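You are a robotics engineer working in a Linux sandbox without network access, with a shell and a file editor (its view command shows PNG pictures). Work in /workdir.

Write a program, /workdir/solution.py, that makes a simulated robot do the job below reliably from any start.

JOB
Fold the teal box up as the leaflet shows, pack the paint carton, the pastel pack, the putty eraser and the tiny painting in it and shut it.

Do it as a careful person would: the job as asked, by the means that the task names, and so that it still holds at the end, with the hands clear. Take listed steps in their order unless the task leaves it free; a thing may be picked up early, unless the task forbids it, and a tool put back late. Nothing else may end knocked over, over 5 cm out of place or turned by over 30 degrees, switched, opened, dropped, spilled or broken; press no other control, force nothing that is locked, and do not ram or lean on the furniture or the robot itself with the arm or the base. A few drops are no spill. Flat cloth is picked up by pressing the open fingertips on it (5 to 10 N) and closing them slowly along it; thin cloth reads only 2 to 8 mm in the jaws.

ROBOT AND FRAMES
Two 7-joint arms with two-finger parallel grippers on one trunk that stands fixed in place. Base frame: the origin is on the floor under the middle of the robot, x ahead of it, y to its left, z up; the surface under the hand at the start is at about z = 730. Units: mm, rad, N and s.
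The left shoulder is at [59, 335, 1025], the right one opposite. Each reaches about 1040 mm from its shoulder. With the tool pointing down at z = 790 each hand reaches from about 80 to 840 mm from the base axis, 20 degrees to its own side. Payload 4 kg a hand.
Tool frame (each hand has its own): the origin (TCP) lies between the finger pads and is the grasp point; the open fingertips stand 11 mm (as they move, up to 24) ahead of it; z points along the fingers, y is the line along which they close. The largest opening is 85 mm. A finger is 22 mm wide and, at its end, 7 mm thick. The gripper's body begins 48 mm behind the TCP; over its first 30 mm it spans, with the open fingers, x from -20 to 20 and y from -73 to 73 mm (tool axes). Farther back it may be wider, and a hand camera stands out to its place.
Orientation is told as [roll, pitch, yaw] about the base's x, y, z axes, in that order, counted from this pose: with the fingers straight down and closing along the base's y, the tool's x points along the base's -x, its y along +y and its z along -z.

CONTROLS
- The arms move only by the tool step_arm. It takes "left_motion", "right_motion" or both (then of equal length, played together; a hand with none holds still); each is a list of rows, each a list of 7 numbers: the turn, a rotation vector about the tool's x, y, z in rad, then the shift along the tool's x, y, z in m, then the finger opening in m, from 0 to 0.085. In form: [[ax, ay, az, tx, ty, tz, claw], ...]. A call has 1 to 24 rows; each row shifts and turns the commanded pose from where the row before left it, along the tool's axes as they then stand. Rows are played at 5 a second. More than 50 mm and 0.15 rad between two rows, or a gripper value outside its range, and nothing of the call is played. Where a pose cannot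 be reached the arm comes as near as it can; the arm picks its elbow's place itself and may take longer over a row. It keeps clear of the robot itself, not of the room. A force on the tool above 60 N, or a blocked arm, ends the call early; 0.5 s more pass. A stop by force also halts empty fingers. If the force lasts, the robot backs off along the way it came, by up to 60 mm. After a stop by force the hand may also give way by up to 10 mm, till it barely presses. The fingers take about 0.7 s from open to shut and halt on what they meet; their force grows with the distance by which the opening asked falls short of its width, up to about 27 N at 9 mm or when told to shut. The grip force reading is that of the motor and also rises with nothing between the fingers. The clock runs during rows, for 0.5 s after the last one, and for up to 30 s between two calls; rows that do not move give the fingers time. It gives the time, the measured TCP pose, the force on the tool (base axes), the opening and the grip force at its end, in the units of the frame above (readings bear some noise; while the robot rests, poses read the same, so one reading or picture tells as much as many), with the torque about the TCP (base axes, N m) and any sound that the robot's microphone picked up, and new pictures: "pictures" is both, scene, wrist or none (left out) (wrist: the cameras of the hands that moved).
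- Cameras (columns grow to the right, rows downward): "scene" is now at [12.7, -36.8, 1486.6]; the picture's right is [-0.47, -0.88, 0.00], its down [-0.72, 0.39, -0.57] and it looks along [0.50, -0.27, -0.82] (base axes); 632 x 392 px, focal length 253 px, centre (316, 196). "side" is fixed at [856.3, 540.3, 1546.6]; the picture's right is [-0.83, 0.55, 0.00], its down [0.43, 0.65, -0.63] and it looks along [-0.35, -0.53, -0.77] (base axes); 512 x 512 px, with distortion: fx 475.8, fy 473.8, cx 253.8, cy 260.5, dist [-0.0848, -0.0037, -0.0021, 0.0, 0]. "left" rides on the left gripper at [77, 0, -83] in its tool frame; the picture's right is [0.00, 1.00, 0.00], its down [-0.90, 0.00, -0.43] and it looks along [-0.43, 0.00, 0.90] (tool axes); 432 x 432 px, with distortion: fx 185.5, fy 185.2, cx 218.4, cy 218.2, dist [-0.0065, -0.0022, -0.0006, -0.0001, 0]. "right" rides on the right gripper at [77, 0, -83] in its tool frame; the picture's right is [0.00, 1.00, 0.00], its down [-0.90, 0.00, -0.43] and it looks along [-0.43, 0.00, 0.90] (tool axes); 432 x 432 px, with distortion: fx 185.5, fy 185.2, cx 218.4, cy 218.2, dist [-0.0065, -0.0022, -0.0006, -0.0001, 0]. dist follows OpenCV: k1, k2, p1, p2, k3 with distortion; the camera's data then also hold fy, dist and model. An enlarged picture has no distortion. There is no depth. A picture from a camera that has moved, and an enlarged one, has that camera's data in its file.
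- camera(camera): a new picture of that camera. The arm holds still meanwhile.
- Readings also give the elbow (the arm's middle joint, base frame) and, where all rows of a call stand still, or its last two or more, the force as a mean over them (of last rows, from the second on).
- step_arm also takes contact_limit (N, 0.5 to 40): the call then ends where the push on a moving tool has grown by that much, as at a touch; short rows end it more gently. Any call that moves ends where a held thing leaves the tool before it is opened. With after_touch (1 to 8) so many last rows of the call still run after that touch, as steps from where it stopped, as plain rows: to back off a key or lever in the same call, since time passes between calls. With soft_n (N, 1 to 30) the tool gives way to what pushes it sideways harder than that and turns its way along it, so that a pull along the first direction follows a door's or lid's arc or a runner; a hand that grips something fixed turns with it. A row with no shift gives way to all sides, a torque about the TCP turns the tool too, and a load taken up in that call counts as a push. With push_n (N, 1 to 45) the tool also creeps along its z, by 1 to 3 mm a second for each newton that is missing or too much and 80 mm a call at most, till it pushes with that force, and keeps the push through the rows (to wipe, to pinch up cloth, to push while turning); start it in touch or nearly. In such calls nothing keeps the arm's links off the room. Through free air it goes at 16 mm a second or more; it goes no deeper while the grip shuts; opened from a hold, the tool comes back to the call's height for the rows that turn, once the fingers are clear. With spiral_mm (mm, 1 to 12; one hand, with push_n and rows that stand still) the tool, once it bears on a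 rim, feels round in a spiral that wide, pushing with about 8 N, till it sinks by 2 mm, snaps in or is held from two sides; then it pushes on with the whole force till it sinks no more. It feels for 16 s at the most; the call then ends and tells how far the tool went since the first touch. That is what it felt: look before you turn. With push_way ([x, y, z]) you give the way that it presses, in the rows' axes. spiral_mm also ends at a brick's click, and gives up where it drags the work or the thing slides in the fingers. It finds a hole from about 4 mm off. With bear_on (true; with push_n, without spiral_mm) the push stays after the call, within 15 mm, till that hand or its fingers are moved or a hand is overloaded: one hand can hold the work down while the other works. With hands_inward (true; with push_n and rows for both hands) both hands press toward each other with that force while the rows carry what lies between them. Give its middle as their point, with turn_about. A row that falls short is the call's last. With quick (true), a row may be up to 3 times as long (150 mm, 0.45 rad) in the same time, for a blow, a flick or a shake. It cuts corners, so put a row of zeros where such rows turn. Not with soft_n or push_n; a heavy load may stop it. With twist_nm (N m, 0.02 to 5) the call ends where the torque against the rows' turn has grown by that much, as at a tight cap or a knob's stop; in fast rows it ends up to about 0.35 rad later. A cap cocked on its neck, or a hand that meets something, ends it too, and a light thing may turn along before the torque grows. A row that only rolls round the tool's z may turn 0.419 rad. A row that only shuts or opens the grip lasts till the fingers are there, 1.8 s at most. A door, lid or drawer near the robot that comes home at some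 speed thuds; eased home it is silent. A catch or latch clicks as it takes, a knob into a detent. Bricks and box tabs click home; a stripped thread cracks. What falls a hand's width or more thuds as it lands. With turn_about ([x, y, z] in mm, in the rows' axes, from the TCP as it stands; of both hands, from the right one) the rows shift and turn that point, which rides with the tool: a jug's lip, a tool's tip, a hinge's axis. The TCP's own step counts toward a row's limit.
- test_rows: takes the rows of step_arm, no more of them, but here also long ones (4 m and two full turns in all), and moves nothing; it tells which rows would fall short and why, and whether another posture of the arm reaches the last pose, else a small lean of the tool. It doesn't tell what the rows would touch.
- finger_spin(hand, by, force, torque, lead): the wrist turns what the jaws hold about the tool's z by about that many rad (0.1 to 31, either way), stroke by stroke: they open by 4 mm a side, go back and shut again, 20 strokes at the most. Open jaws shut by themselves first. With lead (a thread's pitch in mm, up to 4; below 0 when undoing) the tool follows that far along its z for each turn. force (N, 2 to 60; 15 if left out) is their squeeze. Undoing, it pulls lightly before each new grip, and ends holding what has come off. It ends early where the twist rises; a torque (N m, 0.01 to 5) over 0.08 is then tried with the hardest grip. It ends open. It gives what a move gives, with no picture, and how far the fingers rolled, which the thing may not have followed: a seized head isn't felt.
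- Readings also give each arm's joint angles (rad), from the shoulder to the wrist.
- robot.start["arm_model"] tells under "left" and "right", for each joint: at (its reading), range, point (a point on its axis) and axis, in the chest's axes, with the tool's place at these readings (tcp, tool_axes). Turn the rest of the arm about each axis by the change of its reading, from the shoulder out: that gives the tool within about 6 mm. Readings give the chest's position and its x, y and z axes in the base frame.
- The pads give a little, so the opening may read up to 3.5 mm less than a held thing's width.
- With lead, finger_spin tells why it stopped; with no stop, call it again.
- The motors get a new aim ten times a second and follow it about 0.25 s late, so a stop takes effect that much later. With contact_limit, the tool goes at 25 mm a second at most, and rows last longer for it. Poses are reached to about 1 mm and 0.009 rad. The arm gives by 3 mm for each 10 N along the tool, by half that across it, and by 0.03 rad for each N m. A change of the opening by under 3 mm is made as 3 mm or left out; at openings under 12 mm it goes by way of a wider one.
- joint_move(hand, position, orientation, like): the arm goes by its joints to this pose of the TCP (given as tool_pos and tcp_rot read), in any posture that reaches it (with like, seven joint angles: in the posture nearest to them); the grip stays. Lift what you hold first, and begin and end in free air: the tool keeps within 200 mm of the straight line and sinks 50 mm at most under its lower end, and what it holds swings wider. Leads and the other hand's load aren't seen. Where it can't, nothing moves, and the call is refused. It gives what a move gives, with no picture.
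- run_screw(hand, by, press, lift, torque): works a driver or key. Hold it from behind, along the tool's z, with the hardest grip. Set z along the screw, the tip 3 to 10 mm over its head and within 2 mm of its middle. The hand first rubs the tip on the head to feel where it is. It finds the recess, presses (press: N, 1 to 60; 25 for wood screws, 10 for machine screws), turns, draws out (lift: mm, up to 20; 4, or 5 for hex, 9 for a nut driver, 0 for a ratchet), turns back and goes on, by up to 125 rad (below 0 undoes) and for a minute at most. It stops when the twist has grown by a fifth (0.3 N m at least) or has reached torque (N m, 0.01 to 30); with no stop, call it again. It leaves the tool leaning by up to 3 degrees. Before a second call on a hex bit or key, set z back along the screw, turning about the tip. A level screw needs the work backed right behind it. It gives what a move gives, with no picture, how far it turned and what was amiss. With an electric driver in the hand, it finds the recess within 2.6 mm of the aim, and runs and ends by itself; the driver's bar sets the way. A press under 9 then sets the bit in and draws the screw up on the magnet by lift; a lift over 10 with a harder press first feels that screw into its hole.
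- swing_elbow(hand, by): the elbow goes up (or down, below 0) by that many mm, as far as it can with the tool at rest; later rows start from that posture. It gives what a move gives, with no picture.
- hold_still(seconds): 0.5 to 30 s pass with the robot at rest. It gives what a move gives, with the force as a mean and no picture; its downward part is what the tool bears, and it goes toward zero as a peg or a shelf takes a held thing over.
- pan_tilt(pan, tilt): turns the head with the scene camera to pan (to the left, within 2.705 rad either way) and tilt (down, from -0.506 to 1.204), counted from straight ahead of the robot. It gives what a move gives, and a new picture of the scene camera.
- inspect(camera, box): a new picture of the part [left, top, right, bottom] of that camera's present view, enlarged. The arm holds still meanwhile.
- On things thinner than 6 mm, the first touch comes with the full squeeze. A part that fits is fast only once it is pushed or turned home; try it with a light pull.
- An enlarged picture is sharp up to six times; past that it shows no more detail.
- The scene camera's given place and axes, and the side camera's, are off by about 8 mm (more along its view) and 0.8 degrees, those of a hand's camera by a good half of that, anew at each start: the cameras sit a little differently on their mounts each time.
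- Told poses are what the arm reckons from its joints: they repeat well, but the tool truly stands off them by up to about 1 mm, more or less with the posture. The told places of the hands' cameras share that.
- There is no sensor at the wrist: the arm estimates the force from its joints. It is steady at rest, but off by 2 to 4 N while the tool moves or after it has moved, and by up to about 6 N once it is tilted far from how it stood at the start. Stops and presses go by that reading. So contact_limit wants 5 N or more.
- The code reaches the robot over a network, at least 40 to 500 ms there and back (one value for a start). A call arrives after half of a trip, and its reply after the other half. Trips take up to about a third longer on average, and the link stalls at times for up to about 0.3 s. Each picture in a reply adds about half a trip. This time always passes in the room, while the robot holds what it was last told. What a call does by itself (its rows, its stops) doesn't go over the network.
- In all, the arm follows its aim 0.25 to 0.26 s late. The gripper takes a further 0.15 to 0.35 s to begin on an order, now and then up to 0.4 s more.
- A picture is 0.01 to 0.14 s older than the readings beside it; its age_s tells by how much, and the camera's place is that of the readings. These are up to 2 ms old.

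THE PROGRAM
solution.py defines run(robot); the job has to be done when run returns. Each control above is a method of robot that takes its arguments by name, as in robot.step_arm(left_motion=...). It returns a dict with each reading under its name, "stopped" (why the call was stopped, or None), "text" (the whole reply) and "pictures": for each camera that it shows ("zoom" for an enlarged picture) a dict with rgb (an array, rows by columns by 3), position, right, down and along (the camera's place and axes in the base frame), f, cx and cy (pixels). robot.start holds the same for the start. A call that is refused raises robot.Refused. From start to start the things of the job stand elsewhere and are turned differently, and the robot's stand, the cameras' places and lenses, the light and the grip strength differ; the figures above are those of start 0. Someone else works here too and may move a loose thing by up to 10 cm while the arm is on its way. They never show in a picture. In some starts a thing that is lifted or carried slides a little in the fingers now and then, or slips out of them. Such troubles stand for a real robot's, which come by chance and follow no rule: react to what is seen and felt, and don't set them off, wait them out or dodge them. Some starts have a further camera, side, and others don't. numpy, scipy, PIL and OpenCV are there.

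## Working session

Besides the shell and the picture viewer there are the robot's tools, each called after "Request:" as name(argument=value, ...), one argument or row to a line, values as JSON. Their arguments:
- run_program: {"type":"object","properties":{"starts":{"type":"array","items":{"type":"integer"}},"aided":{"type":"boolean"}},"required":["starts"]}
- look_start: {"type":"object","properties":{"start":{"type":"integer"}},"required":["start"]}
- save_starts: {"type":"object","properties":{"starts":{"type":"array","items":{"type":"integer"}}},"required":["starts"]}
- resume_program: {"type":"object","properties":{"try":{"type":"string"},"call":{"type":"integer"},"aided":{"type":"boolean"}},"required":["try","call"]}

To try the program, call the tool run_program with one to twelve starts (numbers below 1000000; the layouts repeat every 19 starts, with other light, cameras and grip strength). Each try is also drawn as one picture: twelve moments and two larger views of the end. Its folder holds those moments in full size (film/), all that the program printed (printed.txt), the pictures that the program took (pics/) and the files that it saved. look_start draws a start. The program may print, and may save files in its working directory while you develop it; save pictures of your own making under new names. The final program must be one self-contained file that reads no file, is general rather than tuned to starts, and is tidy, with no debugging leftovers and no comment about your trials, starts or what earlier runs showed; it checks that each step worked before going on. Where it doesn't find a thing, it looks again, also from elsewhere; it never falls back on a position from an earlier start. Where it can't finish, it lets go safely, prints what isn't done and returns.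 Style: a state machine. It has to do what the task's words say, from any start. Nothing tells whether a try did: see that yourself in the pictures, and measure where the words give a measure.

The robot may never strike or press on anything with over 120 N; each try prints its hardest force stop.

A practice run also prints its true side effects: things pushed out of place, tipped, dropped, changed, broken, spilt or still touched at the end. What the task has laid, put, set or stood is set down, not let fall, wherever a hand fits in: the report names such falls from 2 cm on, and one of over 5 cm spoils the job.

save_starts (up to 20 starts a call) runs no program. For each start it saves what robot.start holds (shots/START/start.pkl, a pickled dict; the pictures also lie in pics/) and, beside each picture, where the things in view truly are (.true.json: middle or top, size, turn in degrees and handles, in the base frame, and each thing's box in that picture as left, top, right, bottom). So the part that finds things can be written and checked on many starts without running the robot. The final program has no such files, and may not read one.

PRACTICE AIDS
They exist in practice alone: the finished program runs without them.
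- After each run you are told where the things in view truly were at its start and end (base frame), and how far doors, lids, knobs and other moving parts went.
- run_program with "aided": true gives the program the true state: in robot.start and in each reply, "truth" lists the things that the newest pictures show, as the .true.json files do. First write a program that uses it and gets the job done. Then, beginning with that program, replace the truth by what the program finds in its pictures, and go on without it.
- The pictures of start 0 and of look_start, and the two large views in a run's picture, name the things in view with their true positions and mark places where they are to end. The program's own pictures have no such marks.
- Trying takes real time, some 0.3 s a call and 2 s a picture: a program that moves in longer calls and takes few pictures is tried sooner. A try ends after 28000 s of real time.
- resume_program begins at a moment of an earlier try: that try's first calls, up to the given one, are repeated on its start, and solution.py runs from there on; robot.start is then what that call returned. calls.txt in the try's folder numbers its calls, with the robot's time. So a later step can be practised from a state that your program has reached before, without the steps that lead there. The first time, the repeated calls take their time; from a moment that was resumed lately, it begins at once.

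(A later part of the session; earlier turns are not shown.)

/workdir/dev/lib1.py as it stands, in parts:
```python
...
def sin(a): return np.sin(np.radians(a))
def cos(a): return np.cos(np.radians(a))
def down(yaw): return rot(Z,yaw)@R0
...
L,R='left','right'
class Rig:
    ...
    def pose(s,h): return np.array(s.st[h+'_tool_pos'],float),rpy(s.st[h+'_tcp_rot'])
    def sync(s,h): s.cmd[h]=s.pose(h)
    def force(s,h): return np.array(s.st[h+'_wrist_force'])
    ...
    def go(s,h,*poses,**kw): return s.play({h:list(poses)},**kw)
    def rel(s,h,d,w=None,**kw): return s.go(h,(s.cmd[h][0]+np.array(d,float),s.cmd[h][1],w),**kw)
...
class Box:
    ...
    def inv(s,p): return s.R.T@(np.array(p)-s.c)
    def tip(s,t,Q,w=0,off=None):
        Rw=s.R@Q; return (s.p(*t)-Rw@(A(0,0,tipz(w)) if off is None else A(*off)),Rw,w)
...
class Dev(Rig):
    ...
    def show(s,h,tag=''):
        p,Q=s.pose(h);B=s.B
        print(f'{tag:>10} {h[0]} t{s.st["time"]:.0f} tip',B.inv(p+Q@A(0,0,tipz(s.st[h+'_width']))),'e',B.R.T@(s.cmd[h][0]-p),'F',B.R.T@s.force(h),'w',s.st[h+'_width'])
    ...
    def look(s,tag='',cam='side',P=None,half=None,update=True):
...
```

Request:
run_program(
  starts=[0],
  aided=true,
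)

```text
start 0: the program ran to its end; ended at 228 s after 43 calls; force stops 0; side effects: set box is still touched; picture: runs/013_start0/film.png
truly, at the start (base frame, mm): teal box middle [501.0, 105.0, 731.0], turned -13.0 degrees; paint carton middle [368.0, -324.0, 740.0], turned 117.0 degrees; teal box inside top [501.0, 107.0, 733.0], turned -13.0 degrees; pastel pack middle [537.0, -263.0, 739.0], turned 101.0 degrees; putty eraser middle [642.0, -262.0, 738.0], turned -108.0 degrees; tiny painting middle [593.0, -140.0, 738.0], turned -158.0 degrees; teal box back wall middle [524.0, 208.0, 731.0], turned to -0.0 degrees (shut 90.0, open 0.0); teal box right back ear middle [646.0, 181.0, 731.0], turned to 0.0 degrees (shut 90.0, open 0.0); teal box left back ear middle [401.0, 235.0, 731.0], turned to 0.0 degrees (shut 90.0, open 0.0); teal box lid middle [546.0, 307.0, 731.0], turned to 0.0 degrees (shut 90.0, open 0.0); teal box right side middle [624.0, 78.0, 731.0], turned to 0.0 degrees (shut 90.0, open 0.0); teal box left side middle [378.0, 132.0, 731.0], turned to 0.0 degrees (shut 90.0, open 0.0); teal box front wall middle [478.0, 2.0, 731.0], turned to -0.0 degrees (shut 90.0, open 0.0); teal box right lid wing middle [659.0, 285.0, 731.0], turned to 0.0 degrees (shut 90.0, open 0.0); teal box left lid wing middle [434.0, 335.0, 731.0], turned to 0.0 degrees (shut 90.0, open 0.0); teal box wall top middle [472.0, -25.0, 731.0], turned to -0.0 degrees (shut 90.0, open 0.0)
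truly, at the end (base frame, mm): teal box middle [506.0, 108.0, 731.0], turned -12.0 degrees; paint carton middle [368.0, -324.0, 740.0], turned 117.0 degrees; teal box inside top [507.0, 109.0, 733.0], turned -12.0 degrees; pastel pack middle [537.0, -263.0, 739.0], turned 101.0 degrees; putty eraser middle [642.0, -262.0, 738.0], turned -108.0 degrees; tiny painting middle [593.0, -140.0, 738.0], turned -158.0 degrees; teal box left side middle [384.0, 135.0, 732.0], turned to 0.2 degrees (shut 90.0, open 0.0); teal box right side middle [629.0, 81.0, 732.0], turned to 0.1 degrees (shut 90.0, open 0.0); teal box back wall middle [529.0, 211.0, 731.0], turned to 0.1 degrees (shut 90.0, open 0.0); teal box front wall middle [484.0, 4.0, 732.0], turned to 0.0 degrees (shut 90.0, open 0.0); teal box left back ear middle [407.0, 237.0, 732.0], turned to 0.0 degrees (shut 90.0, open 0.0); teal box left front ear middle [361.0, 30.0, 732.0], turned to -0.0 degrees (shut 90.0, open 0.0); teal box right back ear middle [652.0, 183.0, 732.0], turned to 0.1 degrees (shut 90.0, open 0.0); teal box right front ear middle [606.0, -24.0, 732.0], turned to 0.1 degrees (shut 90.0, open 0.0); teal box wall top middle [478.0, -22.0, 732.0], turned to -0.0 degrees (shut 90.0, open 0.0); teal box inner wall middle [472.0, -49.0, 732.0], turned to -0.0 degrees (shut 90.0, open 0.0)
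truly, parts that move: teal box back wall turns from 90 (shut) to 0 (open) degrees: -0 at the start, -0 to 0.1 on the way, 0.1 at the end; teal box right back ear turns from 90 (shut) to 0 (open) degrees: 0 at the start, 0 to 0.1 on the way, 0.1 at the end; teal box left back ear turns from 90 (shut) to 0 (open) degrees: 0 at the start, 0 to 0 on the way, 0 at the end; teal box lid turns from 90 (shut) to 0 (open) degrees: 0 at the start, 0 to 0 on the way, 0 at the end; teal box right side turns from 90 (shut) to 0 (open) degrees: 0 at the start, 0 to 0.1 on the way, 0.1 at the end; teal box left side turns from 90 (shut) to 0 (open) degrees: 0 at the start, 0 to 0.2 on the way, 0.2 at the end; teal box front wall turns from 90 (shut) to 0 (open) degrees: -0 at the start, -0 to -0 on the way, 0 at the end; teal box right lid wing turns from 90 (shut) to 0 (open) degrees: 0 at the start, 0 to 0 on the way, 0 at the end
     start t0 box [501.  105.2] -12.6 tilt 0 
      hold r t11 tip [46.3  1.6  2.6] e [0. 0. 0.] F [-6.4 -6.8 27.1] w 86.1
           t11 box [501.8 105.8] -12.5 tilt 0 
     table l t16 tip [-168.1    0.4   -0.2] e [0. 0. 0.] F [ 0.6 -0.1  2. ] w 0.0
    pushed l t21 tip [-158.     1.5    0. ] e [ 6.2 -1.5 -0.2] F [-11.5   0.9   4.1] w 0.0
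    lifted l t24 tip [-139.1    1.    29.6] e [-0.  -1.1 -0. ] F [ 0.2 -0.1  0.9] w 0.0
    lifted t24 box [505.8 106.2] -12.5 tilt 0 
      rest t25 box [505.8 106.2] -12.5 tilt 0 
      over t29 box [505.8 106.2] -12.5 tilt 0 
    rest 0 t32 box [506.  106.2] -12.6 tilt 0 
    rest 5 t44 box [506.  106.2] -12.6 tilt 0 
   rest 10 t61 box [506.  106.4] -12.5 tilt 0 
   rest 20 t88 box [506.  106.8] -12.6 tilt 0 
   rest 40 t136 box [506.2 107. ] -12.5 tilt 0 
   rest 80 t224 box [506.4 107.6] -12.3 tilt 0 
           l t228 tip [-89.   -0.3  27. ] e [0.4 0.3 0.5] F [ 0.5 -0.5  1. ] w 0.0
```

```bash
cd /workdir; head -16 runs/013_start0/calls.txt | tr '\n' ';'; cat > dev/e5.py <<'E'
def run(robot):
    g=Dev(robot);B=g.B;g.look('start')
    h=L;Q=down(0);off=(-11,0,24)
    def trial(N,rows,top,steps=1):
        g.sync(h)
        g.go(h,B.tip((-160,0,g.z),Q,0,off),B.tip((-160,0,5),Q,0,off),settle=1)
        g.rel(h,[0,0,-9],contact_limit=5)
        z0=B.inv(g.pose(h)[0])[2]-24;d=B.R@-X;f0=g.force(h)
        g.go(h,B.tip((-147,0,z0),Q,0,off),step=5,settle=1)
        for i in range(8):
            f=(g.force(h)-f0)@d
            if f>N: break
            g.rel(h,-d*np.clip((N+1-f)*.5,1.5,4),settle=1)
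        g.show(h,'pushed')
        p0=g.cmd[h][0];e=(g.pose(h)[0]-p0)@d;r=48.3-e
        P=[(p0+d*r*(cos(a)-1)+Z*r*sin(a),g.cmd[h][1],0) for a in np.linspace(0,top,rows+1)[1:]]
        k=rows//steps
        for i in range(steps):
            g.go(h,*P[i*k:i*k+k],settle=1);g.show(h,'lifted');g.look(f'N{N} r{rows} t{top}')
        g.z=15;g.rel(h,d*15,settle=1);g.look('rest')
    g.z=5
    trial(11,1,5);trial(11,2,10);trial(11,8,10);trial(11,4,20,4);trial(15,4,20,1)
E
cat dev/lib1.py dev/e5.py > solution.py
```

```text
1 2.5 s step_arm;2 8.0 s step_arm;3 9.8 s step_arm;4 11.3 s step_arm;5 11.6 s camera;6 14.4 s step_arm;7 15.8 s step_arm;8 17.3 s step_arm;9 18.4 s step_arm;10 19.6 s step_arm;11 20.7 s step_arm;12 23.5 s step_arm;13 23.7 s camera;14 24.8 s step_arm;15 25.0 s camera;16 28.9 s step_arm;
```

Request:
resume_program(
  try="013_start0",
  call=6,
  aided=true,
)

```text
start 0: the program ran to its end; ended at 72 s after 54 calls; force stops 0; side effects: set box is still touched; picture: runs/014_start0/film.png
truly, at the start (base frame, mm): teal box middle [501.0, 105.0, 731.0], turned -13.0 degrees; paint carton middle [368.0, -324.0, 740.0], turned 117.0 degrees; teal box inside top [501.0, 107.0, 733.0], turned -13.0 degrees; pastel pack middle [537.0, -263.0, 739.0], turned 101.0 degrees; putty eraser middle [642.0, -262.0, 738.0], turned -108.0 degrees; tiny painting middle [593.0, -140.0, 738.0], turned -158.0 degrees; teal box back wall middle [524.0, 208.0, 731.0], turned to -0.0 degrees (shut 90.0, open 0.0); teal box right back ear middle [646.0, 181.0, 731.0], turned to 0.0 degrees (shut 90.0, open 0.0); teal box left back ear middle [401.0, 235.0, 731.0], turned to 0.0 degrees (shut 90.0, open 0.0); teal box lid middle [546.0,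 307.0, 731.0], turned to 0.0 degrees (shut 90.0, open 0.0); teal box right side middle [624.0, 78.0, 731.0], turned to 0.0 degrees (shut 90.0, open 0.0); teal box left side middle [378.0, 132.0, 731.0], turned to 0.0 degrees (shut 90.0, open 0.0); teal box front wall middle [478.0, 2.0, 731.0], turned to -0.0 degrees (shut 90.0, open 0.0); teal box right lid wing middle [659.0, 285.0, 731.0], turned to 0.0 degrees (shut 90.0, open 0.0); teal box left lid wing middle [434.0, 335.0, 731.0], turned to 0.0 degrees (shut 90.0, open 0.0); teal box wall top middle [472.0, -25.0, 731.0], turned to -0.0 degrees (shut 90.0, open 0.0)
truly, at the end (base frame, mm): teal box middle [510.0, 107.0, 731.0], turned -13.0 degrees; paint carton middle [368.0, -324.0, 740.0], turned 117.0 degrees; teal box inside top [510.0, 109.0, 733.0], turned -13.0 degrees; pastel pack middle [537.0, -263.0, 739.0], turned 101.0 degrees; putty eraser middle [642.0, -262.0, 738.0], turned -108.0 degrees; tiny painting middle [593.0, -140.0, 738.0], turned -158.0 degrees; teal box left side middle [387.0, 136.0, 731.0], turned to 0.0 degrees (shut 90.0, open 0.0); teal box right side middle [632.0, 79.0, 731.0], turned to 0.1 degrees (shut 90.0, open 0.0); teal box back wall middle [533.0, 211.0, 731.0], turned to 0.1 degrees (shut 90.0, open 0.0); teal box front wall middle [486.0, 4.0, 731.0], turned to 0.0 degrees (shut 90.0, open 0.0); teal box left back ear middle [411.0, 238.0, 732.0], turned to 0.1 degrees (shut 90.0, open 0.0); teal box left front ear middle [363.0, 31.0, 732.0], turned to 0.0 degrees (shut 90.0, open 0.0); teal box right back ear middle [656.0, 182.0, 732.0], turned to 0.1 degrees (shut 90.0, open 0.0); teal box right front ear middle [608.0, -25.0, 732.0], turned to 0.0 degrees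 (shut 90.0, open 0.0); teal box wall top middle [480.0, -22.0, 732.0], turned to -0.0 degrees (shut 90.0, open 0.0); teal box inner wall middle [474.0, -49.0, 732.0], turned to -0.0 degrees (shut 90.0, open 0.0)
truly, parts that move: teal box back wall turns from 90 (shut) to 0 (open) degrees: -0 at the start, -0 to 0.1 on the way, 0.1 at the end; teal box right back ear turns from 90 (shut) to 0 (open) degrees: 0 at the start, 0 to 0.1 on the way, 0.1 at the end; teal box left back ear turns from 90 (shut) to 0 (open) degrees: 0 at the start, 0 to 0.1 on the way, 0.1 at the end; teal box lid turns from 90 (shut) to 0 (open) degrees: 0 at the start, 0 to 0 on the way, 0 at the end; teal box right side turns from 90 (shut) to 0 (open) degrees: 0 at the start, 0 to 0.1 on the way, 0.1 at the end; teal box left side turns from 90 (shut) to 0 (open) degrees: 0 at the start, 0 to 14.9 on the way, 0 at the end; teal box front wall turns from 90 (shut) to 0 (open) degrees: -0 at the start, -0 to -0 on the way, 0 at the end; teal box right lid wing turns from 90 (shut) to 0 (open) degrees: 0 at the start, 0 to 0 on the way, 0 at the end
     start t14 box [501.8 105.8] -12.5 tilt 0 
    pushed l t22 tip [-158.1    1.    -0.1] e [ 5.5 -1.   0.2] F [-11.7   1.9   3. ] w 0.0
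    lifted l t24 tip [-157.5    1.5    1.5] e [ 5.1 -1.4  2.3] F [-10.3   1.2  -1.5] w 0.0
 N11 r1 t5 t24 box [504.8 106.2] -12.5 tilt 0 LS=2
      rest t25 box [504.8 106.2] -12.5 tilt 0 LS=1
    pushed l t32 tip [-160.3    0.5    0. ] e [ 6.5 -0.5  0.1] F [-11.5  -0.8   3.9] w 0.0
    lifted l t33 tip [-159.2    0.8    4.5] e [ 6.  -0.8  2.9] F [-9.7  1.2 -0.9] w 0.0
N11 r2 t10 t33 box [505.8 106.4] -12.7 tilt 0 LS=7
      rest t35 box [505.8 106.4] -12.7 tilt 0 
    pushed l t42 tip [-160.4    0.    -0.1] e [ 6.4 -0.  -0.3] F [-12.5  -0.    5.2] w 0.0
    lifted l t44 tip [-159.9    0.5    4.4] e [ 6.5 -0.5  2.5] F [-10.8   0.3  -0.4] w 0.0
N11 r8 t10 t44 box [506.  106.6] -12.8 tilt 0 LS=5
      rest t46 box [506.  106.6] -12.8 tilt 0 
    pushed l t53 tip [-160.    -0.7    0.1] e [ 5.9  0.7 -0.1] F [-10.1  -1.    3.7] w 0.0
    lifted l t54 tip [-159.9   -0.6    1.3] e [5.9 0.6 2.4] F [-10.   -0.1  -0.5] w 0.0
N11 r4 t20 t54 box [507.  106.6] -12.8 tilt 0 LS=2
    lifted l t55 tip [-160.4   -0.7    5.1] e [5.9 0.5 2.3] F [-9.6  0.8 -1.3] w 0.0
N11 r4 t20 t55 box [507.  106.6] -12.8 tilt 0 LS=7
    lifted l t57 tip [-159.5   -0.3    8.7] e [5.7 0.1 2.3] F [-10.   -0.1  -1.7] w 0.0
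N11 r4 t20 t57 box [507. 107.] -12.9 tilt 0 LS=11
    lifted l t58 tip [-158.7   -0.8   11.7] e [ 6.1 -0.1  2.8] F [-10.1   0.3  -1.8] w 0.0
N11 r4 t20 t58 box [507.2 107.2] -13.1 tilt 0 LS=15
      rest t60 box [507.2 107.2] -13.1 tilt 0 
    pushed l t68 tip [-159.4    0.6    0. ] e [ 9.5 -0.5 -0.1] F [-16.2  -0.8   8.5] w 0.0
    lifted l t70 tip [-156.9    0.8   10.3] e [ 9.2 -0.7  2.9] F [-14.4   0.1  -1.2] w 0.0
N15 r4 t20 t70 box [509.8 107.4] -12.9 tilt 0 LS=12
      rest t71 box [510.  107.4] -12.8 tilt 0
```

```bash
cd /workdir && cat dev/lib1.py && cat dev/e5.py && ls
```

```text
import numpy as np, cv2, json, pickle
from scipy.spatial.transform import Rotation as Rot
np.set_printoptions(precision=1,suppress=True,linewidth=200)
R0=np.diag([-1.,1,-1])
def rpy(v): return Rot.from_euler('xyz',v).as_matrix()@R0
def rot(ax,deg):
    ax=np.array(ax,float); return Rot.from_rotvec(ax/np.linalg.norm(ax)*np.radians(deg)).as_matrix()
X,Y,Z=np.eye(3)
def A(*a): return np.array(a,float)
def sin(a): return np.sin(np.radians(a))
def cos(a): return np.cos(np.radians(a))
def down(yaw): return rot(Z,yaw)@R0
def tipz(w): return float(np.interp(w,[0,20,40,60,85],[24,23.3,21.3,17.6,10.4]))
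L,R='left','right'
class Rig:
    def __init__(s,robot):
        s.r=robot;s.st=robot.start;s.cmd={};s.w={};s.cams=dict(robot.start.get('pictures') or {})
        for h in(L,R):
            s.sync(h);s.w[h]=0 if s.st[h+'_width']<12 else min(85,s.st[h+'_width'])
    def pose(s,h): return np.array(s.st[h+'_tool_pos'],float),rpy(s.st[h+'_tcp_rot'])
    def sync(s,h): s.cmd[h]=s.pose(h)
    def force(s,h): return np.array(s.st[h+'_wrist_force'])
    def play(s,paths,step=40,turn=.13,settle=0,**kw):
        hs=list(paths);n=len(paths[hs[0]]);rows={h:[] for h in hs};ends={h:[] for h in hs}
        cur={h:s.cmd[h]+(s.w[h],) for h in hs}
        for i in range(n):
            k=1
            for h in hs:
                p,Q,w=paths[h][i]
                k=max(k,int(np.ceil(max(np.linalg.norm(p-cur[h][0])/step,Rot.from_matrix(cur[h][1].T@Q).magnitude()/turn)-1e-6)))
            for h in hs:
                p,Q,w=paths[h][i];p0,Ra,w0=cur[h];w=w0 if w is None else w
                rv=Rot.from_matrix(Ra.T@Q).as_rotvec()
                for j in range(k):
                    Ri=Ra@Rot.from_rotvec(rv*j/k).as_matrix()
                    rows[h].append([float(x) for x in list(rv/k)+list(Ri.T@(p-p0)/k/1000)+[w/1000]])
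                    ends[h].append((p0+(p-p0)*(j+1)/k,Ra@Rot.from_rotvec(rv*(j+1)/k).as_matrix()))
                cur[h]=(np.array(p,float),Q,w)
        for h in hs:
            rows[h]+=[[0]*6+[cur[h][2]/1000]]*settle;ends[h]+=[ends[h][-1]]*settle
        N=len(rows[hs[0]])
        for i in range(0,N,24):
            s.st=s.r.step_arm(**{h+'_motion':rows[h][i:i+24] for h in hs},**kw)
            for h in hs:
                s.cmd[h]=ends[h][min(i+24,N)-1];s.w[h]=rows[h][min(i+24,N)-1][6]*1000
            for l in s.st['text'].split('\n'):
                if not l.startswith(('time','left_','right_','chest','head','left joints','right joints','stopped','stops so')): print('  NOTE',l)
            if 'out of reach' in s.st['text']: raise RuntimeError('reach')
            if s.st['stopped'] or 'push_n' in kw or 'soft_n' in kw:
                for h in hs: s.sync(h)
            if s.st['stopped']:
                if 'as much as was asked' not in s.st['stopped']: print('  STOP',s.st['stopped'])
                break
        return s.st
    def go(s,h,*poses,**kw): return s.play({h:list(poses)},**kw)
    def rel(s,h,d,w=None,**kw): return s.go(h,(s.cmd[h][0]+np.array(d,float),s.cmd[h][1],w),**kw)
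    def wait(s,t):
        while t>0: s.st=s.r.hold_still(seconds=max(.5,min(30,t)));t-=30
class Box:
    def __init__(s,c,yaw): s.set(c,yaw)
    def set(s,c,yaw): s.c=A(c[0],c[1],730);s.yaw=yaw;s.R=rot(Z,yaw)
    def p(s,u,v,z=0): return s.c+s.R@A(u,v,z)
    def inv(s,p): return s.R.T@(np.array(p)-s.c)
    def tip(s,t,Q,w=0,off=None):
        Rw=s.R@Q; return (s.p(*t)-Rw@(A(0,0,tipz(w)) if off is None else A(*off)),Rw,w)
def project(c,P):
    d=np.asarray(P,float)-np.array(c['position'])
    x=d@np.array(c['right']);y=d@np.array(c['down']);z=d@np.array(c['along'])
    x=x/z;y=y/z
    if 'dist' in c:
        k1,k2,p1,p2,k3=c['dist'];r2=x*x+y*y;g=1+k1*r2+k2*r2*r2+k3*r2**3
        x,y=x*g+2*p1*x*y+p2*(r2+2*x*x),y*g+p1*(r2+2*y*y)+2*p2*x*y
    return np.stack([x*c['f']+c['cx'],y*c.get('fy',c['f'])+c['cy']],-1)
PIV={'back wall':(0,81.5),'front wall':(0,-81.6),'right side':(101.5,0),'left side':(-101.5,0)}
SH={'left side':'LS','right side':'RS','left front ear':'LF','right front ear':'RF','left back ear':'LB','right back ear':'RB','front wall':'FW','wall top':'WT','inner wall':'IW','back wall':'BW','lid':'LID','lid flap':'FL','left lid wing':'LW','right lid wing':'RW'}
class Dev(Rig):
    def __init__(s,robot):
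        super().__init__(robot);s.B=Box((0,0),0);s.ang={};s.bear={}
        if 'side' not in s.cams: s.cams['side']=dict(position=A(856,540,1547),right=A(-.834,.5518,0),down=A(.4269,.6451,-.6337),along=A(-.3497,-.5285,-.7736),f=475.,cx=254,cy=260,rgb=np.zeros((512,512)))
    def show(s,h,tag=''):
        p,Q=s.pose(h);B=s.B
        print(f'{tag:>10} {h[0]} t{s.st["time"]:.0f} tip',B.inv(p+Q@A(0,0,tipz(s.st[h+'_width']))),'e',B.R.T@(s.cmd[h][0]-p),'F',B.R.T@s.force(h),'w',s.st[h+'_width'])
    def absorb(s,r,tag,update=True):
        th={x['name']:x for x in r.get('truth',[])}
        for n,x in th.items():
            if 'now' in x: s.ang[SH[n[9:]]]=x['now']
        if 'teal box' in th and update:
            b=th['teal box'];P=[b['centre'][:2]];M=[(0,0)]
            for n,m in PIV.items():
                if 'teal box '+n in th: P.append(th['teal box '+n]['pivot'][:2]);M.append(m)
            P=np.array(P);M=np.array(M,float);yaw=b['yaw']
            if len(P)>2:
                p=P-P.mean(0);m=M-M.mean(0);yaw=np.degrees(np.arctan2((m[:,0]*p[:,1]-m[:,1]*p[:,0]).sum(),(m*p).sum()))
            s.B.set(P.mean(0)-rot(Z,yaw)[:2,:2]@M.mean(0),yaw)
        seen=[SH[n[9:]] for n,x in th.items() if 'now' in x]
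        print(f'{tag:>10} t{s.st["time"]:.0f} box',s.B.c[:2],round(s.B.yaw,1),'tilt',th.get('teal box',{}).get('tilt'),' '.join(f'{n}={a:.0f}'+('' if n in seen else '?') for n,a in s.ang.items() if abs(a)>1))
        s.th=th
    def look(s,tag='',cam='side',P=None,half=None,update=True):
        if P is None and half is None: r=s.r.camera(camera=cam)
        else:
            if cam in(L,R):
                p,Q=s.pose(cam);c=dict(position=p+Q@A(77,0,-83),right=Q@Y,down=Q@A(-.903,0,-.43),along=Q@A(-.43,0,.903),f=185.5,cx=218,cy=218);W=H=432
            else: c=s.cams[cam];H,W=c['rgb'].shape[:2]
            half=half or 100;q=project(c,s.B.p(*(P or (0,0))));hw=half*W/H
            q=np.clip(q,[hw,half],[W-hw,H-half])
            r=s.r.inspect(camera=cam,box=[int(q[0]-hw),int(q[1]-half),int(q[0]+hw),int(q[1]+half)])
        s.absorb(r,tag,update)
    def yaw_of(s,h):
        x=s.cmd[h][1][:,0];a=np.degrees(np.arctan2(-x[1],-x[0]));lo=-90 if h==L else 0
        return (a-lo)%360+lo
    def travel(s,h,pose,z=130,settle=1):
        """up, across (turning within the hand's yaw range), down"""
        s.sync(h);p0,Q0=s.cmd[h];p,Q,w=pose;zt=730+z
        y0=s.yaw_of(h);x=Q[:,0];lo=-90 if h==L else 0;y1=(np.degrees(np.arctan2(-x[1],-x[0]))-lo)%360+lo
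        a=A(p0[0],p0[1],max(p0[2],zt));b=A(p[0],p[1],max(p[2],zt))
        path=[(a,Q0,None)]
        if abs(y1-y0)>120: path.append(((a+b)/2,down((y0+y1)/2),w))
        s.go(h,*path,(b,Q,w),pose,settle=settle)
    def hold(s,h,t,Q,w,n,z=130,top=3):
        s.travel(h,s.B.tip((t[0],t[1],top+4),Q,w),z)
        s.rel(h,[0,0,0],settle=3,push_n=n,bear_on=True,push_way=[float(x) for x in s.cmd[h][1].T@-Z])
        s.show(h,'hold')
    def release(s,h,up=30):
        f=max(0,s.force(h)[2]);s.sync(h)
        s.rel(h,[0,0,.5*f+2],step=5);s.rel(h,[0,0,up],settle=1);s.sync(h)
    def lift(s,h,hinge,out,Ln,Q,lead,top=45,N=11,w=0):
        """hinge: box point; out: unit vector from hinge to the edge; lead: tool offset of leading tip edge"""
        B=s.B;hinge=A(*hinge,0);out=A(*out,0);off=A(*lead,tipz(w))
        s.travel(h,B.tip(hinge+out*(Ln+8)+Z*5,Q,w,off))
        s.rel(h,[0,0,-9],contact_limit=5);s.show(h,'table')
        z0=B.inv(s.pose(h)[0])[2]-tipz(w);d=B.R@out;f0=s.force(h)
        s.go(h,B.tip(hinge+out*(Ln-3)+Z*z0,Q,w,off),step=5,settle=1)
        for i in range(8):
            f=(s.force(h)-f0)@d
            if f>N: break
            s.rel(h,-d*np.clip((N+1-f)*.5,1.5,4),settle=1)
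        s.show(h,'pushed')
        p0=s.cmd[h][0];e=(s.pose(h)[0]-p0)@d;r=Ln-e
        s.go(h,*[(p0+d*r*(cos(a)-1)+Z*r*sin(a),s.cmd[h][1],w) for a in np.linspace(0,top,10)[1:]],settle=1);s.show(h,'lifted')
    def fold_path(s,hinge,out,Ln,Q,lead,a0,a1,depth=13,w=0,n=None):
        hinge=A(*hinge,0);out=A(*out,0);off=A(*lead,tipz(w));P=[]
        for a in np.linspace(a0,a1,n or int(abs(a1-a0)/10)+2):
            if a<=90: t=hinge+out*(Ln*cos(a)+1.5*sin(a))+Z*max(2,1.5+Ln*sin(a)-depth)
            else: r=Ln-depth;t=hinge+out*(r*cos(a)+1.5*sin(a))+Z*(1.5+r*sin(a)-1.5*cos(a))
            P.append(s.B.tip(t,Q,w,off))
        return P
def run(robot):
    g=Dev(robot);B=g.B;g.look('start')
    h=L;Q=down(0);off=(-11,0,24)
    def trial(N,rows,top,steps=1):
        g.sync(h)
        g.go(h,B.tip((-160,0,g.z),Q,0,off),B.tip((-160,0,5),Q,0,off),settle=1)
        g.rel(h,[0,0,-9],contact_limit=5)
        z0=B.inv(g.pose(h)[0])[2]-24;d=B.R@-X;f0=g.force(h)
        g.go(h,B.tip((-147,0,z0),Q,0,off),step=5,settle=1)
        for i in range(8):
            f=(g.force(h)-f0)@d
            if f>N: break
            g.rel(h,-d*np.clip((N+1-f)*.5,1.5,4),settle=1)
        g.show(h,'pushed')
        p0=g.cmd[h][0];e=(g.pose(h)[0]-p0)@d;r=48.3-e
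        P=[(p0+d*r*(cos(a)-1)+Z*r*sin(a),g.cmd[h][1],0) for a in np.linspace(0,top,rows+1)[1:]]
        k=rows//steps
        for i in range(steps):
            g.go(h,*P[i*k:i*k+k],settle=1);g.show(h,'lifted');g.look(f'N{N} r{rows} t{top}')
        g.z=15;g.rel(h,d*15,settle=1);g.look('rest')
    g.z=5
    trial(11,1,5);trial(11,2,10);trial(11,8,10);trial(11,4,20,4);trial(15,4,20,1)
dev
info.py
info2.py
mont.py
pics
rect.py
runs
shots
solution.py
start0
```

```bash
cd /workdir && cat dev/e4.py && cat rect.py && cat mont.py && ls runs | tail -20 && nproc && free -g
```

```text
def run(robot):
    g=Dev(robot);B=g.B;g.absorb(robot.start,'start')
    g.travel(L,B.tip((-170,20,100),down(0)))
    g.hold(R,(45,0),down(180),85,30)
    g.look()
    a=(L,(-101.5,0),(-1,0),48.3,down(0),(-11,0))
    g.lift(*a);g.look('lifted')
    g.rel(L,B.R@A(-35,0,0));g.sync(L);g.look('rest')
    g.go(L,*g.fold_path(*a[1:],15,135),settle=1);g.look('over')
    for t in (0,5,10,20,40,80):
        g.wait(t)
        g.go(L,*g.fold_path(*a[1:],135,55),settle=1);g.look('rest %d'%t)
        g.go(L,*g.fold_path(*a[1:],55,135),settle=1)
    g.show(L)
import cv2,glob,json,numpy as np
def load(f):
    c=json.load(open(f[:-4]+'.json')); c['rgb']=cv2.imread(f)[:,:,::-1]; return c
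def proj(c,P):
    d=P-np.array(c['position'])
    x=d@np.array(c['right']);y=d@np.array(c['down']);z=d@np.array(c['along'])
    x=x/z;y=y/z
    if 'dist' in c:
        k1,k2,p1,p2,k3=c['dist'];r2=x*x+y*y;g=1+k1*r2+k2*r2*r2+k3*r2**3
        x,y=x*g+2*p1*x*y+p2*(r2+2*x*x),y*g+p1*(r2+2*y*y)+2*p2*x*y
    return np.stack([x*c['f']+c['cx'],y*c.get('fy',c['f'])+c['cy']],-1)
if __name__=='__main__':
    fs=sorted(glob.glob('runs/004_start0/pics/*zoom.png'))[13:]
    print(open(fs[0][:-4]+'.json').read())
    a=np.radians(-12.6);S=3
    u,v=np.meshgrid(np.arange(-170,170,1/S),np.arange(-210,350,1/S),indexing='ij')
    P=np.stack([501+u*np.cos(a)-v*np.sin(a),105+u*np.sin(a)+v*np.cos(a),u*0+733],-1)
    out=np.zeros(u.shape+(3,),np.uint8)
    for f in ['runs/004_start0/pics/017_left.png']+fs:
        c=load(f);q=proj(c,P).astype(np.float32)
        im=cv2.remap(c['rgb'],q[...,0],q[...,1],cv2.INTER_LINEAR)
        ok=(q>1).all(-1)&(q<430).all(-1);out[ok]=im[ok]
    out=cv2.convertScaleAbs(out[:,:,::-1],alpha=1.8)
    for x in range(-200,350,20):
        cv2.putText(out,str(x),((x+210)*S-10,15),0,.4,(255,255,255));cv2.line(out,((x+210)*S,20),((x+210)*S,35),(255,255,255))
    for x in range(-160,170,20):
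        cv2.putText(out,str(x),(0,(x+170)*S+4),0,.4,(255,255,255));cv2.line(out,(35,(x+170)*S),(50,(x+170)*S),(255,255,255))
    cv2.imwrite('pics/top.png',out)
import sys,cv2,numpy as np,glob
# mont.py out ncols gain files...
out,n,gain=sys.argv[1],int(sys.argv[2]),float(sys.argv[3]);fs=sys.argv[4:]
ims=[]
for f in fs:
    im=cv2.convertScaleAbs(cv2.imread(f),alpha=gain);cv2.putText(im,f.split('/')[-1][:-4],(3,14),0,.5,(0,255,255),1);ims.append(im)
H=max(i.shape[0] for i in ims);W=max(i.shape[1] for i in ims)
ims=[cv2.copyMakeBorder(i,0,H-i.shape[0],0,W-i.shape[1],0) for i in ims]
while len(ims)%n: ims.append(ims[0]*0)
cv2.imwrite(out,np.vstack([np.hstack(ims[i:i+n]) for i in range(0,len(ims),n)]))
002_start0
003_start0
004_start0
005_start0
006_start0
007_start0
008_start0
009_start0
010_start0
011_start0
012_start0
013_start0
014_start0
2
               total        used        free      shared  buff/cache   available
Mem:               3           0           3           0           0           3
Swap:              0           0           0
```

```bash
cd /workdir && ls pics start0/pics && cat runs/014_start0/printed.txt | tail -60 && cat shots/0/pics/*scene*.true.json | head -c 6000
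```

```text
pics:
all.png
l0.png
l1.png
l2.png
m.png
top.png

start0/pics:
000_left.json
000_left.png
000_right.json
000_right.png
000_scene.json
000_scene.png
000_side.json
000_side.png
     start t14 box [501.8 105.8] -12.5 tilt 0 
    pushed l t22 tip [-158.1    1.    -0.1] e [ 5.5 -1.   0.2] F [-11.7   1.9   3. ] w 0.0
    lifted l t24 tip [-157.5    1.5    1.5] e [ 5.1 -1.4  2.3] F [-10.3   1.2  -1.5] w 0.0
 N11 r1 t5 t24 box [504.8 106.2] -12.5 tilt 0 LS=2
      rest t25 box [504.8 106.2] -12.5 tilt 0 LS=1
    pushed l t32 tip [-160.3    0.5    0. ] e [ 6.5 -0.5  0.1] F [-11.5  -0.8   3.9] w 0.0
    lifted l t33 tip [-159.2    0.8    4.5] e [ 6.  -0.8  2.9] F [-9.7  1.2 -0.9] w 0.0
N11 r2 t10 t33 box [505.8 106.4] -12.7 tilt 0 LS=7
      rest t35 box [505.8 106.4] -12.7 tilt 0 
    pushed l t42 tip [-160.4    0.    -0.1] e [ 6.4 -0.  -0.3] F [-12.5  -0.    5.2] w 0.0
    lifted l t44 tip [-159.9    0.5    4.4] e [ 6.5 -0.5  2.5] F [-10.8   0.3  -0.4] w 0.0
N11 r8 t10 t44 box [506.  106.6] -12.8 tilt 0 LS=5
      rest t46 box [506.  106.6] -12.8 tilt 0 
    pushed l t53 tip [-160.    -0.7    0.1] e [ 5.9  0.7 -0.1] F [-10.1  -1.    3.7] w 0.0
    lifted l t54 tip [-159.9   -0.6    1.3] e [5.9 0.6 2.4] F [-10.   -0.1  -0.5] w 0.0
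N11 r4 t20 t54 box [507.  106.6] -12.8 tilt 0 LS=2
    lifted l t55 tip [-160.4   -0.7    5.1] e [5.9 0.5 2.3] F [-9.6  0.8 -1.3] w 0.0
N11 r4 t20 t55 box [507.  106.6] -12.8 tilt 0 LS=7
    lifted l t57 tip [-159.5   -0.3    8.7] e [5.7 0.1 2.3] F [-10.   -0.1  -1.7] w 0.0
N11 r4 t20 t57 box [507. 107.] -12.9 tilt 0 LS=11
    lifted l t58 tip [-158.7   -0.8   11.7] e [ 6.1 -0.1  2.8] F [-10.1   0.3  -1.8] w 0.0
N11 r4 t20 t58 box [507.2 107.2] -13.1 tilt 0 LS=15
      rest t60 box [507.2 107.2] -13.1 tilt 0 
    pushed l t68 tip [-159.4    0.6    0. ] e [ 9.5 -0.5 -0.1] F [-16.2  -0.8   8.5] w 0.0
    lifted l t70 tip [-156.9    0.8   10.3] e [ 9.2 -0.7  2.9] F [-14.4   0.1  -1.2] w 0.0
N15 r4 t20 t70 box [509.8 107.4] -12.9 tilt 0 LS=12
      rest t71 box [510.  107.4] -12.8 tilt 0 
{"time_s": 0.0, "things": [{"name": "teal box", "centre": [501.0, 105.0, 731.0], "size": [203.0, 163.0, 3.0], "yaw": -13.0, "tilt": 0, "foot_top_z": [730.0, 733.0], "box": [181, 207, 237, 275]}, {"name": "paint carton", "centre": [368.0, -324.0, 740.0], "size": [95.0, 28.0, 20.0], "yaw": 117.0, "tilt": 0, "foot_top_z": [730.0, 750.0], "box": [331, 201, 353, 226]}, {"name": "teal box inside", "top": [501.0, 107.0, 733.0], "size": [176.0, 126.0], "yaw": -13.0}, {"name": "pastel pack", "centre": [537.0, -263.0, 739.0], "size": [75.0, 48.0, 18.0], "yaw": 101.0, "tilt": 0, "foot_top_z": [730.0, 748.0], "box": [292, 176, 316, 196]}, {"name": "putty eraser", "centre": [642.0, -262.0, 738.0], "size": [45.0, 34.0, 17.0], "yaw": -108.0, "tilt": 0, "foot_top_z": [730.0, 747.0], "box": [285, 162, 298, 172]}, {"name": "tiny painting", "centre": [593.0, -140.0, 738.0], "size": [70.0, 50.0, 17.0], "yaw": -158.0, "tilt": 0, "foot_top_z": [730.0, 747.0], "box": [256, 178, 279, 198]}, {"name": "teal box back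 wall", "centre": [524.0, 208.0, 731.0], "moves": "turns", "axis": [0.98, -0.22, 0.0], "pivot": [519.0, 185.0, 731.0], "now": -0.0, "shut_open": [90.0, 0.0], "box": [164, 218, 182, 279]}, {"name": "teal box right back ear", "centre": [646.0, 181.0, 731.0], "handles": [[647.0, 202.0, 731.0]], "moves": "turns", "axis": [0.98, -0.22, 0.0], "pivot": [641.0, 154.0, 731.0], "now": 0.0, "shut_open": [90.0, 0.0], "box": [166, 207, 184, 221]}, {"name": "teal box left back ear", "centre": [401.0, 235.0, 731.0], "handles": [[415.0, 253.0, 731.0]], "moves": "turns", "axis": [0.98, -0.22, 0.0], "pivot": [395.0, 209.0, 731.0], "now": 0.0, "shut_open": [90.0, 0.0], "box": [162, 276, 182, 293]}, {"name": "teal box lid", "centre": [546.0, 307.0, 731.0], "moves": "turns", "axis": [0.98, -0.22, 0.0], "pivot": [529.0, 232.0, 731.0], "now": 0.0, "shut_open": [90.0, 0.0], "box": [108, 222, 167, 293]}, {"name": "teal box right side", "centre": [624.0, 78.0, 731.0], "moves": "turns", "axis": [-0.22, -0.98, 0.0], "pivot": [600.0, 83.0, 731.0], "now": 0.0, "shut_open": [90.0, 0.0], "box": [183, 196, 230, 217]}, {"name": "teal box left side", "centre": [378.0, 132.0, 731.0], "moves": "turns", "axis": [0.22, 0.98, 0.0], "pivot": [402.0, 127.0, 731.0], "now": 0.0, "shut_open": [90.0, 0.0], "box": [182, 260, 237, 290]}, {"name": "teal box front wall", "centre": [478.0, 2.0, 731.0], "moves": "turns", "axis": [-0.98, 0.22, 0.0], "pivot": [483.0, 26.0, 731.0], "now": -0.0, "shut_open": [90.0, 0.0], "box": [231, 203, 253, 260]}, {"name": "teal box right lid wing", "centre": [659.0, 285.0, 731.0], "handles": [[675.0, 292.0, 731.0]], "moves": "turns", "axis": [-0.22, -0.98, 0.0], "pivot": [641.0, 286.0, 731.0], "now": 0.0, "shut_open": [90.0, 0.0], "box": [121, 216, 166, 233]}, {"name": "teal box left lid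 wing", "centre": [434.0, 335.0, 731.0], "handles": [[423.0, 348.0, 731.0]], "moves": "turns", "axis": [0.22, 0.98, 0.0], "pivot": [451.0, 328.0, 731.0], "now": 0.0, "shut_open": [90.0, 0.0], "box": [110, 278, 162, 304]}, {"name": "teal box wall top", "centre": [472.0, -25.0, 731.0], "moves": "turns", "axis": [-0.98, 0.22, 0.0], "pivot": [473.0, -21.0, 731.0], "now": -0.0, "shut_open": [90.0, 0.0], "box": [245, 204, 254, 255]}]}
```

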